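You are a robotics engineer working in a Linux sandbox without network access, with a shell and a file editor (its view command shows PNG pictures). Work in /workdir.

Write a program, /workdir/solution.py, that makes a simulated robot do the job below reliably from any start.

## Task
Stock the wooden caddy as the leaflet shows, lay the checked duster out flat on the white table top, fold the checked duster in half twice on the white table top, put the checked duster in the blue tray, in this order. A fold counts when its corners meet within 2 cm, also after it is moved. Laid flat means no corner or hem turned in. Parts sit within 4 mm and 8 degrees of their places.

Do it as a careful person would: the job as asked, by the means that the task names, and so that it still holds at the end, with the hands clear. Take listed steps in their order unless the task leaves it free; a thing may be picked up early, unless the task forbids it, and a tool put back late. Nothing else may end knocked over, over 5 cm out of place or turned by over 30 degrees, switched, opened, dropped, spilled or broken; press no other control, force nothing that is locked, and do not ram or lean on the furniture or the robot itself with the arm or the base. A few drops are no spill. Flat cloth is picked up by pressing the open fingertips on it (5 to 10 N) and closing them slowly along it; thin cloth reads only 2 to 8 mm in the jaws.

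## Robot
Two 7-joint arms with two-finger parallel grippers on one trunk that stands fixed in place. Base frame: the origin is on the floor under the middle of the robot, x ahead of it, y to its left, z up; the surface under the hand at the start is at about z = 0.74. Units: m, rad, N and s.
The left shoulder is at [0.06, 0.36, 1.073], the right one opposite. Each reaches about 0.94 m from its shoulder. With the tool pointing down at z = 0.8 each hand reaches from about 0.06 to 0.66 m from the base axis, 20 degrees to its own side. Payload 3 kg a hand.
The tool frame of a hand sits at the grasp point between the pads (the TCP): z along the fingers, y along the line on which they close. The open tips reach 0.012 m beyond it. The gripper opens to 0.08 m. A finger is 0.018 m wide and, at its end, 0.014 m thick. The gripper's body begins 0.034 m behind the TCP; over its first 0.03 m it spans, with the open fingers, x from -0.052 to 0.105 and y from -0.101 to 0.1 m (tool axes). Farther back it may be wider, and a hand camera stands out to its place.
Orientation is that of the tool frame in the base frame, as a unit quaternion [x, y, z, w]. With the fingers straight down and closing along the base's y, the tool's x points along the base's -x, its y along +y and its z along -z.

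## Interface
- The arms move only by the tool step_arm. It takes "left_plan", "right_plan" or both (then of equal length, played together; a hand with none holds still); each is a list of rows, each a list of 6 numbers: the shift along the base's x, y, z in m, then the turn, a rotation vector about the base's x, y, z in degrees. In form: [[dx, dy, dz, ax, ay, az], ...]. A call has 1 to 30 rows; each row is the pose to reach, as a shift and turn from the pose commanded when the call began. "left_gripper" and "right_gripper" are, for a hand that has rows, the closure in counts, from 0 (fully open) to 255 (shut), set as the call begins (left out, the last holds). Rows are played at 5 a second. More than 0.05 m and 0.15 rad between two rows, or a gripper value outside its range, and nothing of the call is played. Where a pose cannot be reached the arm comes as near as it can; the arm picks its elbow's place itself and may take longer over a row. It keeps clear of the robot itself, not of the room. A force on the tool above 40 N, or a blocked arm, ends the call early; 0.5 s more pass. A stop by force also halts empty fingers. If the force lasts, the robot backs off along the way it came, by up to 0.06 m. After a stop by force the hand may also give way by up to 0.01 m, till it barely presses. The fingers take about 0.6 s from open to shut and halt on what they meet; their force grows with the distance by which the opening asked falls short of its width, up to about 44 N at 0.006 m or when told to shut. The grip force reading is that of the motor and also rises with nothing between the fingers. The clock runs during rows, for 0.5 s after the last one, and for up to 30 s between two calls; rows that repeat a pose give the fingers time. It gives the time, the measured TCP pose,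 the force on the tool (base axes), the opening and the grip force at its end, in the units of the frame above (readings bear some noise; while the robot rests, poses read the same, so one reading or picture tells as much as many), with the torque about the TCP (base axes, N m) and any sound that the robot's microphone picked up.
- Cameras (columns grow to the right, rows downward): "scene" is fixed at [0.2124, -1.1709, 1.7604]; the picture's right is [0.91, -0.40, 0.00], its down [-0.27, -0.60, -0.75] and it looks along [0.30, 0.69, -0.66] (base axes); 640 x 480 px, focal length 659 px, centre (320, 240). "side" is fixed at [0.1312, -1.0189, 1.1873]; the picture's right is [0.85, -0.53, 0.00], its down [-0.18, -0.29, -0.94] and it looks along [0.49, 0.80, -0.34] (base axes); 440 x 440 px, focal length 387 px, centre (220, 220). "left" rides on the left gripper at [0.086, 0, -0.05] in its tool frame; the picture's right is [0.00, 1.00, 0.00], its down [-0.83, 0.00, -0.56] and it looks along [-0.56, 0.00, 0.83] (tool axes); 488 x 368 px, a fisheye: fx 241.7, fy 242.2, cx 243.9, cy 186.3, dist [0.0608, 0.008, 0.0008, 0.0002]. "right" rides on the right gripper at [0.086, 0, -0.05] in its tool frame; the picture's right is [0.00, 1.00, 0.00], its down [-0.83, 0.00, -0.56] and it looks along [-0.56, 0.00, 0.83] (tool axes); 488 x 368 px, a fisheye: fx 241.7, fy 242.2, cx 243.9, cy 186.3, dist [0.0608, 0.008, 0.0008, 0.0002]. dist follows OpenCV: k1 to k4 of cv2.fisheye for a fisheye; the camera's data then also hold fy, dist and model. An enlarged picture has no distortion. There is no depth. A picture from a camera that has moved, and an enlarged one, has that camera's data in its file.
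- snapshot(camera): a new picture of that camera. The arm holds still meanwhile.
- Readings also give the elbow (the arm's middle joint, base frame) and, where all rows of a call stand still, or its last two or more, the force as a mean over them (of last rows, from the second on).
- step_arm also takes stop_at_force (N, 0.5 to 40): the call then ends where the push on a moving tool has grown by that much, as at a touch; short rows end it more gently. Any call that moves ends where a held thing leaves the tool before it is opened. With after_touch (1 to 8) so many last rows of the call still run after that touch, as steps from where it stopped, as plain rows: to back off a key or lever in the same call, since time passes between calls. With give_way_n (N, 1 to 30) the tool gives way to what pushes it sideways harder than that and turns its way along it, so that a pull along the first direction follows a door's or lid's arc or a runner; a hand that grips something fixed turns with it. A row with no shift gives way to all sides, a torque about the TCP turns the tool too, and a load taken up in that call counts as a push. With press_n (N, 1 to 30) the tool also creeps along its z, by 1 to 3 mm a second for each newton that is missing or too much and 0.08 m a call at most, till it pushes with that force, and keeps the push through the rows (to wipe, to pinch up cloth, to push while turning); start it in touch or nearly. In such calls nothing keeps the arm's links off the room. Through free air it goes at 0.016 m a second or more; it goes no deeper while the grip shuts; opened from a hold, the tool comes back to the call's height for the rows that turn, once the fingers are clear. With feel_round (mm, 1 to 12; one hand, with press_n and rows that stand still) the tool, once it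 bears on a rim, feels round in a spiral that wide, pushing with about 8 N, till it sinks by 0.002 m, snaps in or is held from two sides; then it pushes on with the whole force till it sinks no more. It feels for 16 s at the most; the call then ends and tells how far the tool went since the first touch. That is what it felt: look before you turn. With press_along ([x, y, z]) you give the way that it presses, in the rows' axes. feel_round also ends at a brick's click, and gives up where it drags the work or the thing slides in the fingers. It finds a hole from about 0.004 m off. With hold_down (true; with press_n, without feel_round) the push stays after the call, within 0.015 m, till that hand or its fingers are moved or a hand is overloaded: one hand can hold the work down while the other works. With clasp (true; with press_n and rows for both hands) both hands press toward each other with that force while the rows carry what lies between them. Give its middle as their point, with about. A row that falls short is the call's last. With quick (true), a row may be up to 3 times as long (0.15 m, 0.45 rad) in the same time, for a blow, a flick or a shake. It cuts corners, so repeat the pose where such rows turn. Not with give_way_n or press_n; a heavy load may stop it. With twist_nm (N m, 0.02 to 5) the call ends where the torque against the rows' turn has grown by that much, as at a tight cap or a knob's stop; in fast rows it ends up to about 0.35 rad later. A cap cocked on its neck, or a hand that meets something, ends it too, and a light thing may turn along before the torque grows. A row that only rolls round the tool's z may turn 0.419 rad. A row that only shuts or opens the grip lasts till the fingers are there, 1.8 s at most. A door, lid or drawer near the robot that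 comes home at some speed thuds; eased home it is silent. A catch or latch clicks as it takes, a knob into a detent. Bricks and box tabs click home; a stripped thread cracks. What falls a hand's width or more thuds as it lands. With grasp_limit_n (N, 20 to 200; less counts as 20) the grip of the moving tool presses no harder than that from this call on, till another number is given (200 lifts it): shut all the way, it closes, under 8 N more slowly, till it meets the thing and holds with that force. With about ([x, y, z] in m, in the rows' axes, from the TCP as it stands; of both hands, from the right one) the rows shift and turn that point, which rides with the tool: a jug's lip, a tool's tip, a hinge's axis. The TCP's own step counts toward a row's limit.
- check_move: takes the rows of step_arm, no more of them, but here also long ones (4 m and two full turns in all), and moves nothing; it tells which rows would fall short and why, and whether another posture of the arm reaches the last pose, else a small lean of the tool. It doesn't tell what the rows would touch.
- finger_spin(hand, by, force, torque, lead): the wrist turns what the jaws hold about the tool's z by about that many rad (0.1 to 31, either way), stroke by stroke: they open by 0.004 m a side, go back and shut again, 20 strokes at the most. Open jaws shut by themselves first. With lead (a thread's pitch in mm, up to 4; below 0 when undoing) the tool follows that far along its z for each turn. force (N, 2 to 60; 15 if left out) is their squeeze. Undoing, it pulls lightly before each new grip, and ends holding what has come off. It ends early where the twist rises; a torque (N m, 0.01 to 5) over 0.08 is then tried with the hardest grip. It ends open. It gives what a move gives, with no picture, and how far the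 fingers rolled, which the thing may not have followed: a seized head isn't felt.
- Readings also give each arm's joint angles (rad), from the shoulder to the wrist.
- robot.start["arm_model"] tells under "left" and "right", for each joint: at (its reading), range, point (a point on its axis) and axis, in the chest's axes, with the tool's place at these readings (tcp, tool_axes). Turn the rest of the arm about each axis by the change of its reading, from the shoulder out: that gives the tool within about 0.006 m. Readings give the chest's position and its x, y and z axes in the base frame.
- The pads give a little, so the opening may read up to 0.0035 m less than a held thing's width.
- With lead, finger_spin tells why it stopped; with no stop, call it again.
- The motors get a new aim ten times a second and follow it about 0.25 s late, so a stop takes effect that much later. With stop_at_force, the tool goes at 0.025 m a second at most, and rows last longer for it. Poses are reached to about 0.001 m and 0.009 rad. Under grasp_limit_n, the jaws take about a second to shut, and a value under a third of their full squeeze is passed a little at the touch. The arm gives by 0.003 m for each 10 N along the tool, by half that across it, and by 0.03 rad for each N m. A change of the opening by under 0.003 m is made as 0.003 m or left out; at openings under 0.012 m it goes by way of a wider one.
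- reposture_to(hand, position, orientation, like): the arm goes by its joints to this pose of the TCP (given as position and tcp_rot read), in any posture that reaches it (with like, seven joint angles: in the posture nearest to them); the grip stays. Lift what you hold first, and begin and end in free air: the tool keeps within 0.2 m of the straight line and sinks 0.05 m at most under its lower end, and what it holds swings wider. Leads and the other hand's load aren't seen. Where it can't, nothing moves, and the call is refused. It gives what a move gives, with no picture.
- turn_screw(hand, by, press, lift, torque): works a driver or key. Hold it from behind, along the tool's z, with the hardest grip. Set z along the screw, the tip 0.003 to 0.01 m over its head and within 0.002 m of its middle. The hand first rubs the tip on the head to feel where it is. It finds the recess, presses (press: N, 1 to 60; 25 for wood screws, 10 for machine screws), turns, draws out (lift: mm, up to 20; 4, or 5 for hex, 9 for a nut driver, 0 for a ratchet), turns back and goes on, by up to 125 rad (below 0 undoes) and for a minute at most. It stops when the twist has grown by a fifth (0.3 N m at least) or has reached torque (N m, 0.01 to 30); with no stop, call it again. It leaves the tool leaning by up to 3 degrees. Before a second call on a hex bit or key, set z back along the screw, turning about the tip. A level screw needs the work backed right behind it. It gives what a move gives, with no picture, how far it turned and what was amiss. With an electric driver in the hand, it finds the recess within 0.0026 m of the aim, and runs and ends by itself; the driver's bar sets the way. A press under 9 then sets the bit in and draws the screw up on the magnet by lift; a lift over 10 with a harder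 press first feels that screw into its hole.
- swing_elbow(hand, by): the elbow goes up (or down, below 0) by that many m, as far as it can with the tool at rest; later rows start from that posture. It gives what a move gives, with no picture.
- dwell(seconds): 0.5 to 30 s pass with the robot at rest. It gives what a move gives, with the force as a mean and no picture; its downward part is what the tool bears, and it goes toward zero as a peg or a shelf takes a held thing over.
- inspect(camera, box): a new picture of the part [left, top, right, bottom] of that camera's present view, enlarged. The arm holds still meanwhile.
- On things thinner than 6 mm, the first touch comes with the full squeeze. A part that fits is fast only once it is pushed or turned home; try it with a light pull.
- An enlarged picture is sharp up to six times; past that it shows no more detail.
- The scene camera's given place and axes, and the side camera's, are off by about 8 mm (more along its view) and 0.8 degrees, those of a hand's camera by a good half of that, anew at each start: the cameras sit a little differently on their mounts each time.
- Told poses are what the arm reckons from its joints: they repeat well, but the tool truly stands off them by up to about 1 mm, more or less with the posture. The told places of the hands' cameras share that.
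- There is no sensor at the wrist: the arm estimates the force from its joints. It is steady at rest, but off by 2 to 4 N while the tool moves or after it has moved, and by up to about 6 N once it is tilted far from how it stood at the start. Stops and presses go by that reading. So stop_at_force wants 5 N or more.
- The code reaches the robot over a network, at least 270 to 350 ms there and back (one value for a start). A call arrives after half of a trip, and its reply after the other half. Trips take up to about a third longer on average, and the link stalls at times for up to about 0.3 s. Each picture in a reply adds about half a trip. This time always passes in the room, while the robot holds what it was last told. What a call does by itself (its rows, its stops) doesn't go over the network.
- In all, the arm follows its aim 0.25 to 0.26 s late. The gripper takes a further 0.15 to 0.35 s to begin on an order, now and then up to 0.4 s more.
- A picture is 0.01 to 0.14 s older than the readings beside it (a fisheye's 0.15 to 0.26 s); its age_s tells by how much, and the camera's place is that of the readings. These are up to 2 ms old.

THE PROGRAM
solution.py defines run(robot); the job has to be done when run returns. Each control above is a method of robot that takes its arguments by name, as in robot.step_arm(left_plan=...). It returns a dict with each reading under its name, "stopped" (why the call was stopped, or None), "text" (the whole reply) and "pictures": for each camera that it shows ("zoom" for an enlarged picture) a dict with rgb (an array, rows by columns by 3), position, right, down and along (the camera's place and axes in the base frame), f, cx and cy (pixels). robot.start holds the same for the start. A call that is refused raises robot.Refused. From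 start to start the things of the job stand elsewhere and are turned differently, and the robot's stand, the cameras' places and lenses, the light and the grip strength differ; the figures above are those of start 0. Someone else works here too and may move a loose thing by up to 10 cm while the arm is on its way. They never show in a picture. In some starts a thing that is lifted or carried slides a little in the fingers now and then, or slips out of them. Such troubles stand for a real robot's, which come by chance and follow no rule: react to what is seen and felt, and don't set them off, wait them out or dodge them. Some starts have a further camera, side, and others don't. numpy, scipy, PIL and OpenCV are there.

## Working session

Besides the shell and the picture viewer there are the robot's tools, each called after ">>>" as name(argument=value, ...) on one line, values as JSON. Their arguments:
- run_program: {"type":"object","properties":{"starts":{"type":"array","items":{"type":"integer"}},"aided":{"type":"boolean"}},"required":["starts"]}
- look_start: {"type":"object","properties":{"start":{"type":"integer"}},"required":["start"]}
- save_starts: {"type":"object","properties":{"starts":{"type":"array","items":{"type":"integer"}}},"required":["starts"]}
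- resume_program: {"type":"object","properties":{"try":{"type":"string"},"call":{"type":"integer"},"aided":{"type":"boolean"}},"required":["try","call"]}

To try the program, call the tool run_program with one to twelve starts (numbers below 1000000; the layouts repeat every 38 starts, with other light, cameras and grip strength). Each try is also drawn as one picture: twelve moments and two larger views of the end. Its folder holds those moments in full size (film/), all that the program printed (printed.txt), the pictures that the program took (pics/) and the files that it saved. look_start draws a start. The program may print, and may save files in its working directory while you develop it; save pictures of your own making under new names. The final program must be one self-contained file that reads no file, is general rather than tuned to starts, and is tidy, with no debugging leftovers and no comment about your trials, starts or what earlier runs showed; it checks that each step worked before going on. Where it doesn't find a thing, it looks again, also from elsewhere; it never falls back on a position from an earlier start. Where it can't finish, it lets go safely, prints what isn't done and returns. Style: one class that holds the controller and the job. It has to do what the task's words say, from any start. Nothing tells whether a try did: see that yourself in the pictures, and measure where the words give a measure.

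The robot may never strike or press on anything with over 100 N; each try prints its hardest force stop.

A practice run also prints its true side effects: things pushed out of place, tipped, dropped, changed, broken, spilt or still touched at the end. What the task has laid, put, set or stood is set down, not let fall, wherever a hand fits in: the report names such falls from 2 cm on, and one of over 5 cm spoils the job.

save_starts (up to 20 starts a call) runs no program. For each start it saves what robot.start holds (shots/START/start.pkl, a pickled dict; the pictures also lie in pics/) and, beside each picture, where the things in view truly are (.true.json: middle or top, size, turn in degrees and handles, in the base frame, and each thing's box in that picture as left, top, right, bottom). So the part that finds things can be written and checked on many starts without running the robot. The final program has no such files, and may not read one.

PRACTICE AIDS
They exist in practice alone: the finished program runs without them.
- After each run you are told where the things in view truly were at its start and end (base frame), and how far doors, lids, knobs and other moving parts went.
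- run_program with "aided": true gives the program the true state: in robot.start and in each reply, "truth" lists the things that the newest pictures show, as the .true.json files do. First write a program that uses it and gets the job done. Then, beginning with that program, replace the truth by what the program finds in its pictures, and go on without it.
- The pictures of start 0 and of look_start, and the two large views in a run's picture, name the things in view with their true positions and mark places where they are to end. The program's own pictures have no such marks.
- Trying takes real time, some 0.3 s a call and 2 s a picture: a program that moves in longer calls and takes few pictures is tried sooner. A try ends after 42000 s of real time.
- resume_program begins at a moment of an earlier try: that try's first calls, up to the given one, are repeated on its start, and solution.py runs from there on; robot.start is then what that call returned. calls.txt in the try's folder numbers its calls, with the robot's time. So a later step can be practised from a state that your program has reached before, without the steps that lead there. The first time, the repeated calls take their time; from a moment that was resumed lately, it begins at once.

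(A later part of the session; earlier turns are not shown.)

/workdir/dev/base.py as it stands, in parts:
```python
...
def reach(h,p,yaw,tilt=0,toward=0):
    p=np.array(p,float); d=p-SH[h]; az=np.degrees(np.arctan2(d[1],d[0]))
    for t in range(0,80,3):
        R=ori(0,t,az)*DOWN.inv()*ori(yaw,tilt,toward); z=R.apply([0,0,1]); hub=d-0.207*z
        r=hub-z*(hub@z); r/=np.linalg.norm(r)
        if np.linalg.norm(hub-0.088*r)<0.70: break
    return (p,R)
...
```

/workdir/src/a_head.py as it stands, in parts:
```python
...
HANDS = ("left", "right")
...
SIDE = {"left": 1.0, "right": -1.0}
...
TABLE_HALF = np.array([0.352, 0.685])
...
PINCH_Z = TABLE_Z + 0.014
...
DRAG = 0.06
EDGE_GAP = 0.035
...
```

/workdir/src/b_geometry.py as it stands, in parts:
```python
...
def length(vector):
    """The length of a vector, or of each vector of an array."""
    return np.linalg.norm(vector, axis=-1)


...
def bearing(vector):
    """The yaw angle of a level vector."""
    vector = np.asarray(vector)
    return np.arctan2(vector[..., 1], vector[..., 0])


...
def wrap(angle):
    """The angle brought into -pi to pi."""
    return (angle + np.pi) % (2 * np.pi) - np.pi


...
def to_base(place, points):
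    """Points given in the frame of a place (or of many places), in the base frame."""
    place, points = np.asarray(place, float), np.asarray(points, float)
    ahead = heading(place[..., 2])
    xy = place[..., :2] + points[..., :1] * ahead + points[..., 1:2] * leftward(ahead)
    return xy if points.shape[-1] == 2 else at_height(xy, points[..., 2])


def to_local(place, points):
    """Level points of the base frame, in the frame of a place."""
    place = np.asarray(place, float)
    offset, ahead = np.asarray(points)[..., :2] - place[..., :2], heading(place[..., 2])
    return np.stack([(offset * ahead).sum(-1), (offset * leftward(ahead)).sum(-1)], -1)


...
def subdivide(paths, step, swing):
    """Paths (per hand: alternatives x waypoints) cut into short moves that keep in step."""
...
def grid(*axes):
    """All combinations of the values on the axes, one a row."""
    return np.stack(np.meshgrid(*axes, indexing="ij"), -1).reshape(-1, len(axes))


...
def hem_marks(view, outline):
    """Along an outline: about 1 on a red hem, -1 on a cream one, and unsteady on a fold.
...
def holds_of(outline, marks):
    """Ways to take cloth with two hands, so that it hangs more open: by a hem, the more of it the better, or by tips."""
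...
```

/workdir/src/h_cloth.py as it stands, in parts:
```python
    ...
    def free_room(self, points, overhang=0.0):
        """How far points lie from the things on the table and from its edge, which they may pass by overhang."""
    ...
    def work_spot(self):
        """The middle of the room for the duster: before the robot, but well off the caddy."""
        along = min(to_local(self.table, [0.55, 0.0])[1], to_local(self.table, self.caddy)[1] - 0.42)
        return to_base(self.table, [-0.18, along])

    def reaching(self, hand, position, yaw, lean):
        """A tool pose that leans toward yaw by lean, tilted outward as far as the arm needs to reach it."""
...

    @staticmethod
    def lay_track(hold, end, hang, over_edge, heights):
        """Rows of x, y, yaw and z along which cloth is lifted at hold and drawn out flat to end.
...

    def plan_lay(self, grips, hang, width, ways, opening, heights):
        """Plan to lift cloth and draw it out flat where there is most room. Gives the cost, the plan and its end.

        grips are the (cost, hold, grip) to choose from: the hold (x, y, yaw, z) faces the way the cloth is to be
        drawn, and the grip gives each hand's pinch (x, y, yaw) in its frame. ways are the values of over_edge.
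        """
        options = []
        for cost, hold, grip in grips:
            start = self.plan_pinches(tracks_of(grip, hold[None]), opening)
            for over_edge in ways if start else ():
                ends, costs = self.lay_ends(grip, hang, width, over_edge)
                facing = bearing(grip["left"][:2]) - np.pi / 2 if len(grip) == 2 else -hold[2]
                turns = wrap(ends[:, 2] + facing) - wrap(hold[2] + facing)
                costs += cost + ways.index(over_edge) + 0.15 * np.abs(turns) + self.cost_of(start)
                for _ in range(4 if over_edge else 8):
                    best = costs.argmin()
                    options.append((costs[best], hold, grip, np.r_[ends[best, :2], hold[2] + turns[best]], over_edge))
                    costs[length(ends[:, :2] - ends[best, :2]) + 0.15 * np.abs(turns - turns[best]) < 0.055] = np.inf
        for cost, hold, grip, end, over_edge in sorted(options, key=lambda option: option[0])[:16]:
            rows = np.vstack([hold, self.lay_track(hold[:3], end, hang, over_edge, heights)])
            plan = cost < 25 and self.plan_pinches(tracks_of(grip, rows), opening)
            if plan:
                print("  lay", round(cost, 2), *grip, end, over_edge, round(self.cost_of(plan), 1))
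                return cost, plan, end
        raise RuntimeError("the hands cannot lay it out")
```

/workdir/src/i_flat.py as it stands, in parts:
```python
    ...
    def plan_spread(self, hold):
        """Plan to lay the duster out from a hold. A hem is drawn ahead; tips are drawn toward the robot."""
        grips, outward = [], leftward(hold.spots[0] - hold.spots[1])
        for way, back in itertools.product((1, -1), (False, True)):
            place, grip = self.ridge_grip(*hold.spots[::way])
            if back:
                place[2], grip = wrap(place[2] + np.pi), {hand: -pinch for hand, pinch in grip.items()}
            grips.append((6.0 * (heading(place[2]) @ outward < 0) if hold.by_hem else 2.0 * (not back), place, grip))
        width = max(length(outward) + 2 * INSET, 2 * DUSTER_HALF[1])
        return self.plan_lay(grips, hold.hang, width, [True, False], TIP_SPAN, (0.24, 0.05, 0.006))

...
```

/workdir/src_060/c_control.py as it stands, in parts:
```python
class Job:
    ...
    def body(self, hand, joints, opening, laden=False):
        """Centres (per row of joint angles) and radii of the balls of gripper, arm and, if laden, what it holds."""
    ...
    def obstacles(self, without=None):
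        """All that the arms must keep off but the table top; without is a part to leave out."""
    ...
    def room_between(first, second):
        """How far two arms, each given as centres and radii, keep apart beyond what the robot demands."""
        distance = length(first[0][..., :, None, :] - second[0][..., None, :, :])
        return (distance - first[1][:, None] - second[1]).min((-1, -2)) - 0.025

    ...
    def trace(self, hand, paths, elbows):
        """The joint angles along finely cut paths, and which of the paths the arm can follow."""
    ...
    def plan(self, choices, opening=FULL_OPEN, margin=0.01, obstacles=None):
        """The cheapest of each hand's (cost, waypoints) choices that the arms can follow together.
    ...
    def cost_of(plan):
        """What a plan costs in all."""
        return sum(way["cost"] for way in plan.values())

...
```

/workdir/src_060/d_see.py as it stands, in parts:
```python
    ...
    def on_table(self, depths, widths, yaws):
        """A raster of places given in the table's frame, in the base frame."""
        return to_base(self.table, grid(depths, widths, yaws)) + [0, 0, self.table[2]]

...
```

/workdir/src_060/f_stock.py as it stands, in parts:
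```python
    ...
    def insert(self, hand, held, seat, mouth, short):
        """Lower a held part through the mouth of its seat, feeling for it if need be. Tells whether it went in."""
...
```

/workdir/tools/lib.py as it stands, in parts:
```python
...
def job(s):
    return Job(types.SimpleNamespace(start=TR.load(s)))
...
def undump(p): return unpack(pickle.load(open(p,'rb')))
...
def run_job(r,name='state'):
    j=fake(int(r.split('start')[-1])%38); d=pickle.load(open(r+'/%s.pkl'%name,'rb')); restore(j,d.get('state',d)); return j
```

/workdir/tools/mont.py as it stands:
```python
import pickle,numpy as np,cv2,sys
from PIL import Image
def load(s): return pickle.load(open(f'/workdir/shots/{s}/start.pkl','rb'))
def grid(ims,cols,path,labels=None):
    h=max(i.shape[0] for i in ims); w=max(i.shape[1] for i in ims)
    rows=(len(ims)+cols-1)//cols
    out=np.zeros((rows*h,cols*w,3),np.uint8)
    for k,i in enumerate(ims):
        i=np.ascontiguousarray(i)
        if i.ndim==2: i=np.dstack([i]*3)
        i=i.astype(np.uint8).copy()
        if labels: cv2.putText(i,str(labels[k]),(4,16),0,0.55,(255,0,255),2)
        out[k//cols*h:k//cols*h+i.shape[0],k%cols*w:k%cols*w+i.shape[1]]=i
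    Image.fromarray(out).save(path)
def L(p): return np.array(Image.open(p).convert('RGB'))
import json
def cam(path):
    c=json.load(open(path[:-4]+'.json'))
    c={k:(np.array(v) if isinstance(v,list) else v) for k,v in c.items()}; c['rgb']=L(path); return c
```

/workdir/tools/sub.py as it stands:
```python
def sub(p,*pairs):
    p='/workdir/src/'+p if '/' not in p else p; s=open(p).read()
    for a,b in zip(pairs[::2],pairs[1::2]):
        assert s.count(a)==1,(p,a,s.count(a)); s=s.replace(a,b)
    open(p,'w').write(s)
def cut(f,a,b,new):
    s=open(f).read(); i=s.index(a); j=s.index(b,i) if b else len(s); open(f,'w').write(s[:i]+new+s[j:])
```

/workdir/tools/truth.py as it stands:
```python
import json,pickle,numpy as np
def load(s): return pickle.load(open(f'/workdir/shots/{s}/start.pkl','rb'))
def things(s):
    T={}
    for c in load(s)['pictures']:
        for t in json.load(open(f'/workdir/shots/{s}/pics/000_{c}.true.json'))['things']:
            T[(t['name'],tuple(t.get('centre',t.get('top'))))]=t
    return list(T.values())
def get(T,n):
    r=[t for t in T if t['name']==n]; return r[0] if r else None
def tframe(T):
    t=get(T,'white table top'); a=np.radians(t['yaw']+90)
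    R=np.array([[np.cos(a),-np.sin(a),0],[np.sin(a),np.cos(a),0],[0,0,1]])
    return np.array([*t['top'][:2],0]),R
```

View /workdir/view/a.png

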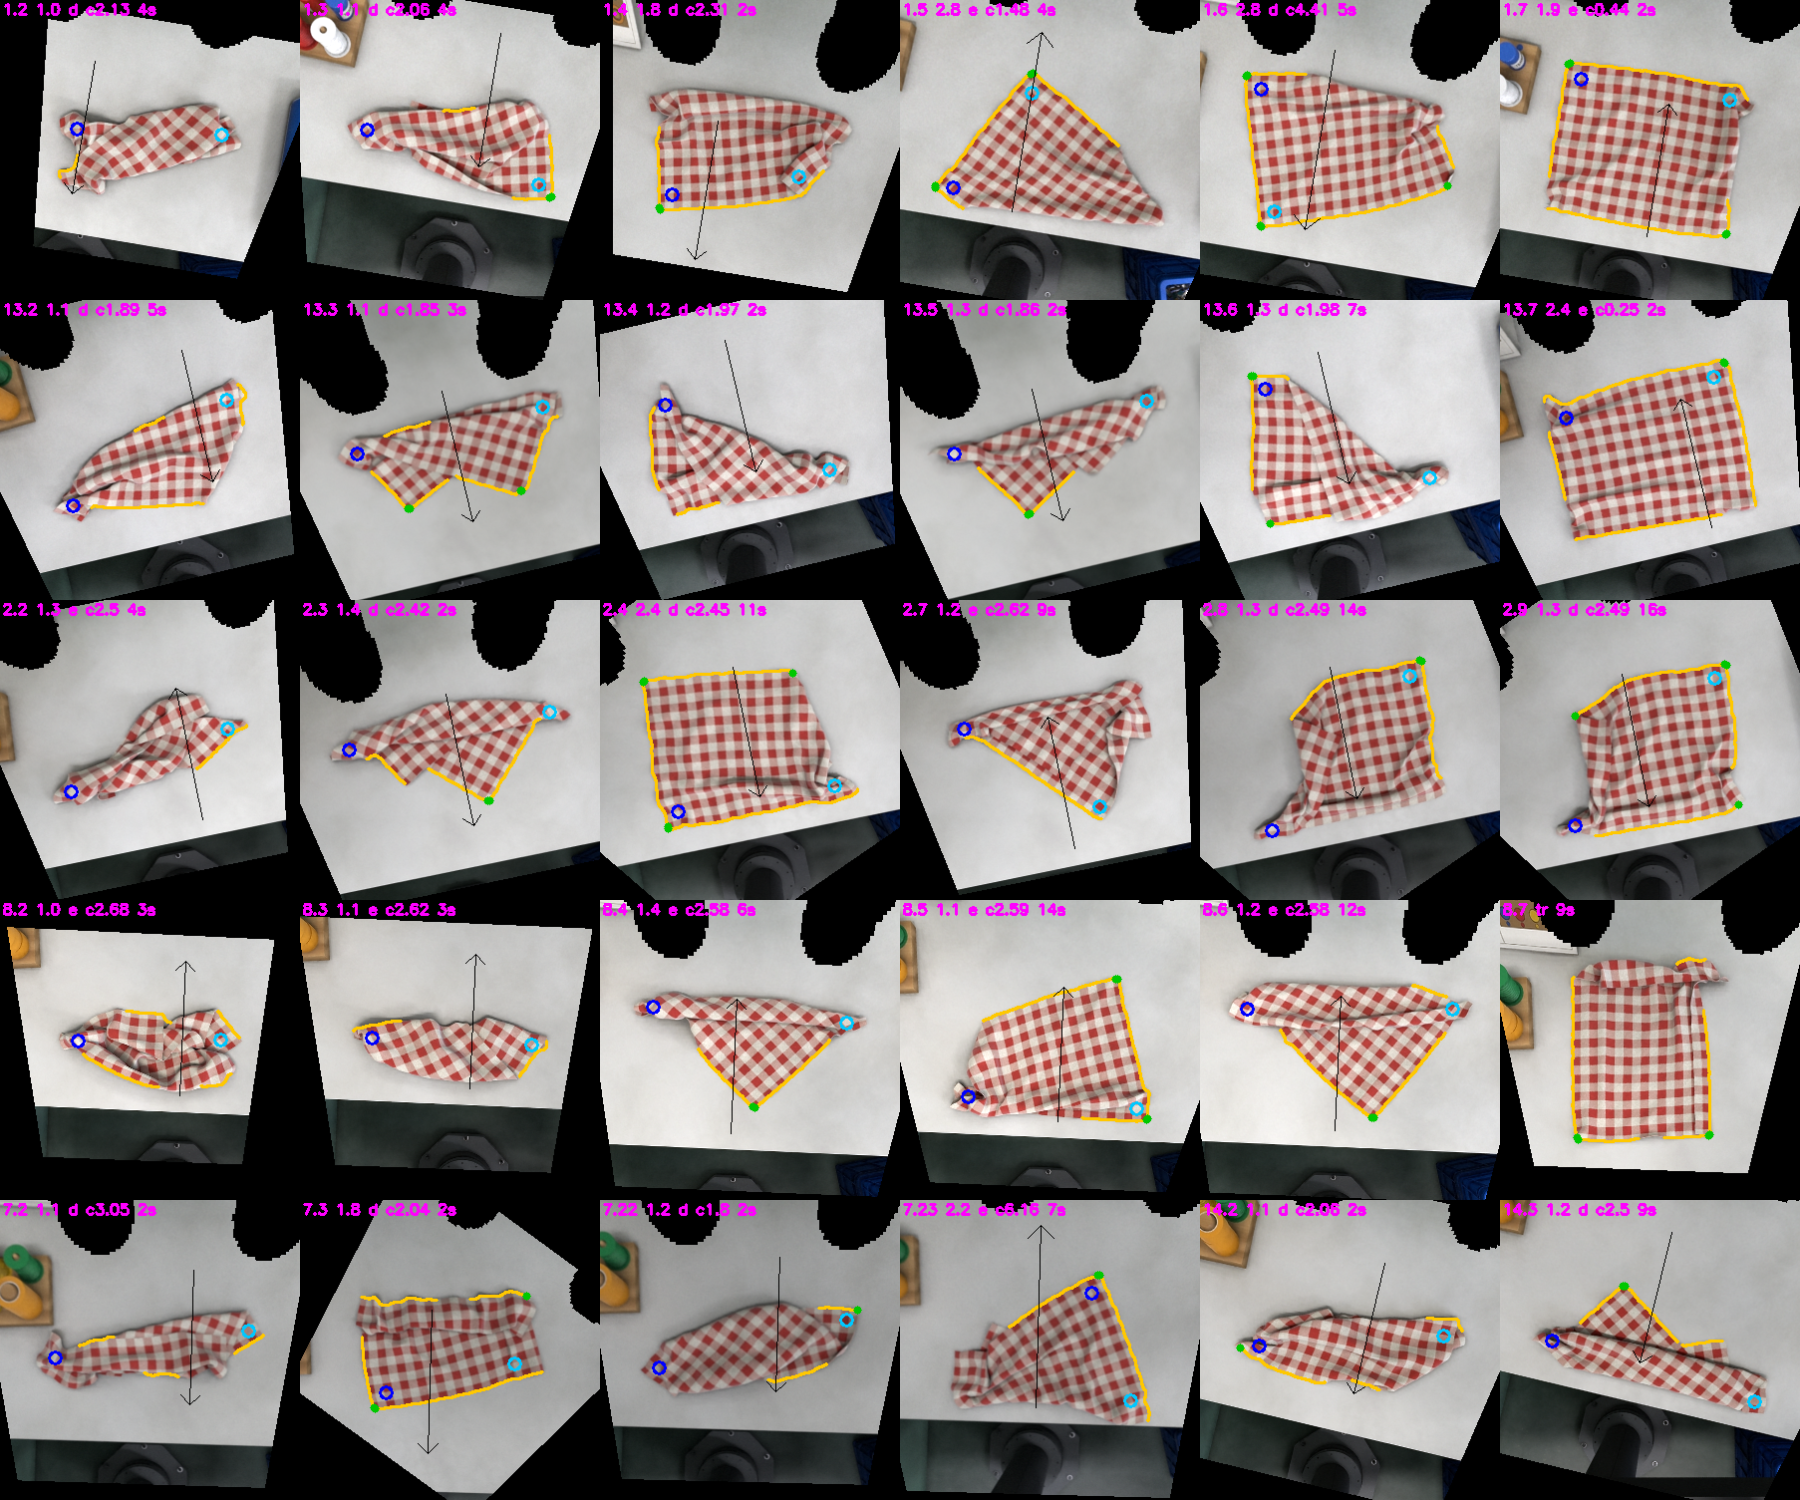

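```bash
cd /workdir && cat > tools/why.py <<'E'
exec(open('/workdir/tools/lib.py').read())
for a in sys.argv[1:]:
    if not a.isdigit(): r='/workdir/runs/'+a; continue
    d=undump(r+'/dust%02d.pkl'%int(a)); O=d['outline']; j=run_job(r,'dust%02d'%int(a)); m=hem_marks(d['views'][-1],O)
    hold=max(holds_of(O,m),key=lambda h:h.merit); print(r[-7:],a,hold.spots.ravel(),'table',j.table,'leaf',to_local(j.table,j.leaflet),'cad',to_local(j.table,j.caddy))
    pp=j.plan_pinches; n=[0]
    def spy(tracks,op):
        p=pp(tracks,op); N=len(tracks['left'])
        if N==1: print('  start',p and round(j.cost_of(p),1))
        elif n[0]<7:
            n[0]+=1; s=''
            for k in (1,2,3,4,5,6,9):
                T={h:t[k:k+1] for h,t in tracks.items()}
                ch=lambda T:j.plan({h:[(0,[j.reaching(h,t[0,[0,1,3]],t[0,2]+f,l)]) for f,l in grid([0,np.pi],[0,.2,-.2,.4,-.4,.6])] for h,t in T.items()},op,0.005)
                s+='.' if ch(T) else 'L' if not ch({'left':T['left']}) else 'R' if not ch({'right':T['right']}) else 'x'
            e=(tracks['left'][-1]+tracks['right'][-1])[:2]/2; b=(tracks['left'][4]+tracks['right'][4])[:2]/2
            print('   ',s,b,e,round(np.degrees(bearing(e-b))),bool(p))
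        return p
    j.plan_pinches=spy
    try: j.plan_spread(hold)
    except RuntimeError as e: print(e)
E
python3 tools/why.py 060_start8 5 6 7 060_start2 4 8 060_start13 6
```

```text
_start8 5 [ 0.5468 -0.1839  0.7687 -0.1305] table [ 0.8293 -0.0478 -0.044 ] leaf [0.144  0.4171] cad [-0.0147  0.4246]
  start 1.3
  start 1.3
  start None
  start None
    x..L... [ 0.9651 -0.0337] [ 0.5405 -0.015 ] 177 False
    x..L... [ 0.9624 -0.0937] [ 0.5378 -0.075 ] 177 False
    x...... [0.9477 0.0271] [0.5231 0.0458] 177 False
    x..L... [ 0.9598 -0.1536] [ 0.5352 -0.1349] 177 False
    x..L... [ 0.978  -0.0481] [0.5631 0.044 ] 167 False
    xx.L... [ 0.9983 -0.0414] [ 0.5769 -0.0967] -173 False
    xxRR... [0.968  0.0194] [ 0.6307 -0.2392] -143 False
the hands cannot lay it out
_start8 6 [ 0.6973  0.0035  0.5761 -0.1265] table [ 0.8293 -0.0478 -0.044 ] leaf [0.144  0.4171] cad [-0.0147  0.4246]
  start 0.6
  start 0.6
  start 2.0
  start 2.0
    x.....L [ 0.4277 -0.0301] [ 0.8773 -0.0499] -3 False
    x.....L [0.4303 0.0298] [0.8799 0.0101] -3 False
    x.....L [ 0.4251 -0.09  ] [ 0.8746 -0.1098] -3 False
    x.....L [ 0.4224 -0.15  ] [ 0.872  -0.1698] -3 False
    ...L... [ 0.9651 -0.0337] [ 0.5405 -0.015 ] 177 False
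    ...L... [ 0.9624 -0.0937] [ 0.5378 -0.075 ] 177 False
    ...L... [0.9477 0.0271] [0.5231 0.0458] 177 False
the hands cannot lay it out
_start8 7 [0.8674 0.1388 0.6208 0.1351] table [ 0.8293 -0.0478 -0.044 ] leaf [0.144  0.4171] cad [-0.0147  0.4246]
  start 8.1
  start 8.1
  start None
  start None
    x..L... [ 0.9651 -0.0337] [ 0.5405 -0.015 ] 177 False
    x.LL... [ 0.9624 -0.0937] [ 0.5378 -0.075 ] 177 False
    xx..... [0.9477 0.0271] [0.5231 0.0458] 177 False
    x.LL... [ 0.9598 -0.1536] [ 0.5352 -0.1349] 177 False
    xxLL... [ 0.978  -0.0481] [0.5631 0.044 ] 167 False
    x.LL... [ 0.9983 -0.0414] [ 0.5769 -0.0967] -173 False
    x.LL... [ 0.9571 -0.2136] [ 0.5325 -0.1949] 177 False
the hands cannot lay it out
_start2 4 [ 0.7578 -0.0404  0.7406  0.2061] table [0.787  0.1152 0.2034] leaf [0.14   0.3602] cad [-0.0476  0.4064]
  start None
  start None
  start 0.1
  start 0.1
    ......R [ 0.4054 -0.0248] [0.8461 0.0661] 12 False
    ......R [ 0.4175 -0.0836] [0.8583 0.0073] 12 False
    ......R [0.3933 0.034 ] [0.834  0.1249] 12 False
    ......R [0.3812 0.0927] [0.8219 0.1836] 12 False
    ......R [ 0.4514 -0.0153] [0.8677 0.0705] 12 False
    ......R [ 0.4832 -0.07  ] [0.8994 0.0158] 12 False
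    ......R [0.4393 0.0434] [0.8556 0.1293] 12 False
the hands cannot lay it out
_start2 8 [ 0.7794 -0.1076  0.7128  0.0795] table [0.787  0.1152 0.2034] leaf [0.14   0.3602] cad [-0.0476  0.4064]
  start None
  start None
  start 0.2
  start 0.2
    ......R [ 0.4054 -0.0248] [0.8461 0.0661] 12 False
    ......R [0.3933 0.034 ] [0.834  0.1249] 12 False
    ......R [ 0.4175 -0.0836] [0.8583 0.0073] 12 False
    ......R [0.3812 0.0927] [0.8219 0.1836] 12 False
    ......R [ 0.4514 -0.0153] [0.8677 0.0705] 12 False
    ......R [ 0.4832 -0.07  ] [0.8994 0.0158] 12 False
    ......R [0.4393 0.0434] [0.8556 0.1293] 12 False
the hands cannot lay it out
start13 6 [0.6871 0.1416 0.5157 0.142 ] table [0.727  0.0923 0.2316] leaf [0.1122 0.4428] cad [0.0092 0.3886]
  start 1.3
  start 1.3
  start 6.9
  start 6.9
    ....... [0.8676 0.0843] [ 0.4539 -0.0132] -167 True
  lay 5.12 left right [ 0.4539 -0.0132  3.3731] False 1.8
```

```bash
cd /workdir && cat > /tmp/e.py <<'E'
import sys,re; sys.path.insert(0,'/workdir/tools')
from sub import *
f='src/h_cloth.py'
cut(f,'    @staticmethod\n    def lay_track','    def plan_lay','''    def lay_track(self, hold, end, hang, over_edge, heights):
        """Rows of x, y, yaw and z along which cloth is lifted at hold and drawn out flat to end.

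        Either its tail is set on the table, or all of it is lowered before the table and drawn up over the edge.
        heights tell how far it rises straight up, how high it is drawn along and how high that ends.
        """
        rise, low, last = heights
        if over_edge:
            edge = to_local(self.table, end)[0] + TABLE_HALF[0]
            slope = [(edge + 0.05, hang + 0.015), (edge + 0.05, low + 0.02), (edge, low), (0.05, low)]
        else:
            slope = [(hang + DRAG, hang + 0.015), (0.6 * hang + 0.7 * DRAG, 0.7 * hang), (0.13, 0.11), (0.06, 0.05)]
        aloft = hold + (to_base(end, [-slope[0][0], 0.0, end[2]]) - hold) * [[0.0] * 3, [0.25, 0.25, 0.6], [0.6, 0.6, 1.0]]
        return np.array([*([*place, PINCH_Z + up + 0.015] for place, up in zip(aloft, (rise, (rise + 2 * hang) / 3, hang))),
                         *([*to_base(end, [-back, 0.0, end[2]]), PINCH_Z + up]
                           for back, up in (*slope, (0.017, (low + 2 * last) / 3), (0.0, last)))])

    def lay_ends(self, grip, hang, width, over_edge):
        """The places to which a grip may draw cloth, and how ill each suits for room and reach."""
        along, depth = np.arange(-0.6, 0.6, 0.02), hang + EDGE_GAP - TABLE_HALF[0]
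        if over_edge:
            ends = self.on_table(depth - np.arange(0.0, 0.1, 0.01), along, [0.0])
        else:
            ends = self.on_table(np.arange(-0.31, 0.2, 0.02), along, np.radians(np.arange(-180, 180, 10)))
        room = self.free_room(to_base(ends[:, None], grid(np.linspace(-hang - DRAG, 0.03, 8), np.linspace(-0.5, 0.5, 7) * width)),
                              over_edge).reshape(-1, 8, 7)
        costs = 2 * np.exp(-room[:, 1:].min((1, 2)) / 0.025) + 3 * length(to_base(ends, [-0.45 * hang, 0.0]) - self.work_spot())
        costs += 15 * (depth - to_local(self.table, ends)[:, 0]) if over_edge else np.exp(-room.min((1, 2)) / 0.03)
        for (hand, pinch), (back, most) in itertools.product(grip.items(), ((0.0, 0.785), (hang + DRAG, 0.9))):
            arm = to_base(ends, pinch[:2] - [back, 0]) - self.arms[hand]["points"][0, :2]
            costs += 30 * (np.maximum(length(arm) - 0.7, 0.33 - length(arm)).clip(0) ** 2 + (length(arm) > most))
            if len(grip) == 2:
                askew = wrap(ends[:, 2] + bearing(pinch[:2]) - bearing(arm))
                costs += 100 * (0.12 + 0.2 * back - SIDE[hand] * 2 * length(pinch[:2]) * askew).clip(0) ** 2
        return ends, costs

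''')
sub('i_flat.py','(0.24, 0.05, 0.006)','(0.08, 0.05, 0.006)')
E
python3 /tmp/e.py;python3 tools/why.py 060_start8 5 6 7 060_start2 4 8 060_start13 6
```

```text
_start8 5 [ 0.5468 -0.1839  0.7687 -0.1305] table [ 0.8293 -0.0478 -0.044 ] leaf [0.144  0.4171] cad [-0.0147  0.4246]
  start 1.3
  start 1.3
  start None
  start None
    ....... [ 0.4286 -0.0101] [ 0.7882 -0.0259] -3 False
    ....... [0.4312 0.0498] [0.7909 0.034 ] -3 False
the hands cannot lay it out
_start8 6 [ 0.6973  0.0035  0.5761 -0.1265] table [ 0.8293 -0.0478 -0.044 ] leaf [0.144  0.4171] cad [-0.0147  0.4246]
  start 0.6
  start 0.6
  start 2.0
  start 2.0
    ....... [0.4294 0.0099] [ 0.7891 -0.006 ] -3 False
    ....... [0.4294 0.0099] [ 0.7891 -0.006 ] -3 True
  lay 8.6 left right [ 0.7891 -0.006  -0.044 ] True 0.9
_start8 7 [0.8674 0.1388 0.6208 0.1351] table [ 0.8293 -0.0478 -0.044 ] leaf [0.144  0.4171] cad [-0.0147  0.4246]
  start 8.1
  start 8.1
  start None
  start None
    ....... [0.4294 0.0099] [ 0.7991 -0.0064] -3 False
    ....... [0.4321 0.0698] [0.7917 0.054 ] -3 False
the hands cannot lay it out
_start2 4 [ 0.7578 -0.0404  0.7406  0.2061] table [0.787  0.1152 0.2034] leaf [0.14   0.3602] cad [-0.0476  0.4064]
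  start None
  start None
  start 0.1
  start 0.1
    ....... [ 0.4095 -0.0444] [0.7718 0.0304] 12 True
  lay 1.59 left right [0.7718 0.0304 0.2034] True 0.1
_start2 8 [ 0.7794 -0.1076  0.7128  0.0795] table [0.787  0.1152 0.2034] leaf [0.14   0.3602] cad [-0.0476  0.4064]
  start None
  start None
  start 0.2
  start 0.2
    ....... [ 0.4054 -0.0248] [0.758  0.0479] 12 True
  lay 1.87 left right [0.758  0.0479 0.2034] True 0.2
start13 6 [0.6871 0.1416 0.5157 0.142 ] table [0.727  0.0923 0.2316] leaf [0.1122 0.4428] cad [0.0092 0.3886]
  start 1.3
  start 1.3
  start 6.9
  start 6.9
    ....... [0.8722 0.0649] [ 0.4585 -0.0327] -167 True
  lay 5.23 left right [ 0.4585 -0.0327  3.3731] False 1.3
```

```bash
cd /workdir && sed -i "s|^            e=(tracks|            s+=' pre '+''.join('.' if pp({h:t[:k] for h,t in tracks.items()},op) else 'x' for k in range(1,8))+' solo '+''.join('.' if j.plan({h:[(0,[j.reaching(h,w[[0,1,3]],w[2]+f,0) for w in tracks[h]])]},op,0.005) else 'x' for h in HANDS for f in (0,np.pi))+str(np.degrees([tracks[h][0,2] for h in HANDS]).round())\n&|" tools/why.py; python3 tools/why.py 060_start8 5 7 060_start7 23 060_start1 6; python3 - <<'E'
exec(open('/workdir/tools/lib.py').read())
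j=job(0); print(j.arms['left']['low'],j.arms['left']['high'],j.arms['right']['low'],j.arms['right']['high'])
E
```

```text
_start8 5 [ 0.5468 -0.1839  0.7687 -0.1305] table [ 0.8293 -0.0478 -0.044 ] leaf [0.144  0.4171] cad [-0.0147  0.4246]
  start 1.3
  start 1.3
  start None
  start None
    ....... pre ....... solo x..x[194. 194.] [ 0.4286 -0.0101] [ 0.7882 -0.0259] -3 False
    ....... pre ....... solo x..x[194. 194.] [0.4312 0.0498] [0.7909 0.034 ] -3 False
the hands cannot lay it out
_start8 7 [0.8674 0.1388 0.6208 0.1351] table [ 0.8293 -0.0478 -0.044 ] leaf [0.144  0.4171] cad [-0.0147  0.4246]
  start 8.1
  start 8.1
  start None
  start None
    ....... pre .x..... solo x..x[1. 1.] [0.4294 0.0099] [ 0.7991 -0.0064] -3 False
    ....... pre .x..... solo .x.x[1. 1.] [0.4321 0.0698] [0.7917 0.054 ] -3 False
the hands cannot lay it out
_start7 23 [ 0.4035 -0.3177  0.6196 -0.2386] table [ 0.7068 -0.1366 -0.028 ] leaf [0.124  0.4189] cad [-0.0594  0.3675]
  start 0.1
  start 0.1
  start 5.0
  start 5.0
    ....... pre ...xx.. solo x...[-160. -160.] [ 0.8618 -0.141 ] [ 0.4369 -0.1291] 178 True
  lay 3.5 left right [ 0.4369 -0.1291 -3.1696] False 1.1
_start1 6 [ 0.7209 -0.0079  0.4755 -0.0338] table [ 0.7289 -0.1243 -0.168 ] leaf [0.1357 0.3869] cad [-0.0417  0.3596]
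  start 0.6
  start 0.6
  start 0.9
  start 0.9
    ....... pre .....xx solo x.xx[186. 186.] [ 0.3293 -0.0768] [ 0.7236 -0.1437] -10 False
    ....... pre ....... solo x..x[186. 186.] [ 0.3393 -0.0177] [ 0.7534 -0.0879] -10 False
    ....... pre .....xx solo x.xx[186. 186.] [ 0.3192 -0.136 ] [ 0.684  -0.1978] -10 False
    ....... pre ....... solo x..x[186. 186.] [ 0.3359 -0.0374] [ 0.6909 -0.0976] -10 False
    ....... pre ...xx.. solo x..x[6. 6.] [ 0.8682 -0.1143] [ 0.5015 -0.3292] -150 True
  lay 4.5 left right [ 0.5015 -0.3292  3.6717] False 2.0
[-2.8223 -1.6879 -2.8223  0.1447 -2.8223 -0.536  -3.6077] [2.8223 1.6879 2.8223 2.9969 2.8223 3.0841 2.0369] [-2.8223 -1.6879 -2.8223  0.1447 -2.8223 -0.536  -3.6077] [2.8223 1.6879 2.8223 2.9969 2.8223 3.0841 2.0369]
```

```bash
cd /workdir && cat > /tmp/w.py <<'E'
exec(open('/workdir/tools/lib.py').read())
for r,a in (('060_start8',5),('060_start1',6)):
    r='/workdir/runs/'+r
    d=undump(r+'/dust%02d.pkl'%int(a)); O=d['outline']; j=run_job(r,'dust%02d'%int(a)); m=hem_marks(d['views'][-1],O)
    hold=max(holds_of(O,m),key=lambda h:h.merit); pp=j.plan_pinches; n=[0]
    def spy(tracks,op):
        p=pp(tracks,op)
        if len(tracks['left'])>1 and n[0]<2:
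            n[0]+=1; q=pp({h:t[:7] for h,t in tracks.items()},op); print(q and [(w['index'],w['posture'].round(1)) for w in q.values()])
            F=subdivide({h:np.array([[j.reaching(h,w[[0,1,3]],w[2]+f,0) for w in tracks[h]]]) for h,f in zip(HANDS,(np.pi,0))},0.06,0.35)
            B={}
            for h in HANDS:
                c,ok=j.trace(h,F[h],np.zeros(1)); B[h]=j.body(h,c[0],op); print(h,ok,(j.room(*B[h],j.obstacles())*1000).round())
            print((j.room_between(*B.values())*1000).round())
            D=length(B['left'][0][:,:,None]-B['right'][0][:,None])-B['left'][1][:,None]-B['right'][1]; k=np.unravel_index(D.argmin(),D.shape); print(k,D.shape,F['left'][0,k[0],:3,3],F['right'][0,k[0],:3,3])
        return p
    j.plan_pinches=spy
    try: j.plan_spread(hold)
    except RuntimeError as e: print(e)
E
python3 /tmp/w.py
```

```text
[(np.int64(11), array([ 1.2,  0.8, -0.3,  1.6, -0.6,  0.6,  1.7])), (np.int64(0), array([ 0.3,  0.9,  0. ,  1.3, -0. ,  0.9, -3.1]))]
left [ True] [ 55. 191. 248. 287. 291. 281. 271. 264. 260. 256. 254. 247. 226. 205. 210. 218. 229. 242. 237. 220. 239. 218. 190. 154. 117.  91.  69.  49.]
right [ True] [ 55. 254. 287. 306. 337. 360. 388. 417. 448. 436. 517. 556. 603. 650. 319. 270. 254. 247. 219. 202. 230. 236. 237. 238. 238. 239.  69.  54.]
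[-39. -45. -53. -64. -79. -73. -33.  -4.  -3.  12.  32.  43.  52.  55.  55.  55.  55.  55.  55.  55.  55.  42.  32.  23.  16.   9.   5.   9.]
(np.int64(4), np.int64(40), np.int64(36)) (28, 44, 44) [ 0.539  -0.1235  0.925 ] [ 0.7307 -0.1615  0.925 ]
[(np.int64(11), array([ 1.5,  0.9, -0.7,  1.6, -0. ,  0.5,  1.4])), (np.int64(0), array([ 0.3,  0.9,  0. ,  1.3, -0. ,  0.9, -3.1]))]
left [ True] [ 55. 191. 248. 290. 290. 279. 270. 262. 258. 254. 245. 235. 219. 203. 188. 192. 199. 209. 222. 210. 194. 224. 184. 147. 118.  86.  52.  18.   6.]
right [ True] [ 55. 254. 287. 309. 337. 360. 388. 417. 448. 445. 517. 556. 587. 619. 645. 357. 311. 297. 290. 253. 238. 233. 280. 293. 294. 295. 273.  69.  49.]
[-39. -45. -53. -65. -80. -71. -32.  -3.  -1.  16.  31.  43.  48.  54.  55.  55.  55.  55.  55.  55.  55.  51.  39.  29.  21.  14.   8.   5.   9.]
(np.int64(4), np.int64(40), np.int64(36)) (29, 44, 44) [ 0.5392 -0.1175  0.925 ] [ 0.7309 -0.1555  0.925 ]
the hands cannot lay it out
None
left [ True] [ 55. 207. 227. 240. 243. 261. 245. 231. 227. 223. 220. 217. 207. 197. 204. 214. 229. 245. 214. 197. 167. 177. 153. 117.  85.  68.  71.  52.  42.]
right [False] [ 42.  64.  98. 151. 196. 251. 280. 315. 363. 371. 506. 548. 599. 650. 197. 160. 133. 131.  42.  42.  42.  42.  42.  42.  42.  42.  42.  42.  42.]
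[ -42.  -47.  -53.  -54.  -50.  -25.   -4.   24.   34.   54.   61.   74.   74.   74.   74.   74.   74.   69.   49.   74.   33.  -14.  -55.  -96. -103. -101.  -92. -109.
 -108.]
(np.int64(27), np.int64(38), np.int64(38)) (29, 44, 44) [ 0.7275 -0.0192  0.7747] [ 0.6862 -0.2625  0.7747]
[(np.int64(9), array([ 1.1,  0.4, -0.4,  2.3, -0.6,  0.3,  1.5])), (np.int64(0), array([ 0.5,  0.9, -0. ,  1.3,  0. ,  1. , -2.8]))]
left [ True] [ 55. 207. 227. 238. 240. 258. 241. 226. 221. 215. 211. 206. 191. 175. 180. 190. 204. 205. 184. 165. 175. 137. 103.  82.  57.  41.  55.  27.  15.]
right [ True] [ 42.  64.  98. 150. 192. 248. 275. 308. 354. 385. 502. 548. 599. 650. 238. 203. 171. 158. 138. 113. 140. 179. 221. 249. 249. 249. 244.  69.  54.]
[-42. -47. -53. -54. -49. -24.  -4.  26.  36.  55.  61.  74.  74.  74.  74.  74.  74.  74.  74.  74.  74.  72.  58.  46.  36.  28.  22.  18.  20.]
(np.int64(3), np.int64(40), np.int64(35)) (29, 44, 44) [ 0.4738 -0.0103  0.887 ] [ 0.6967 -0.0311  0.887 ]
  lay 4.5 left right [ 0.5015 -0.3292  3.6717] False 2.0
```

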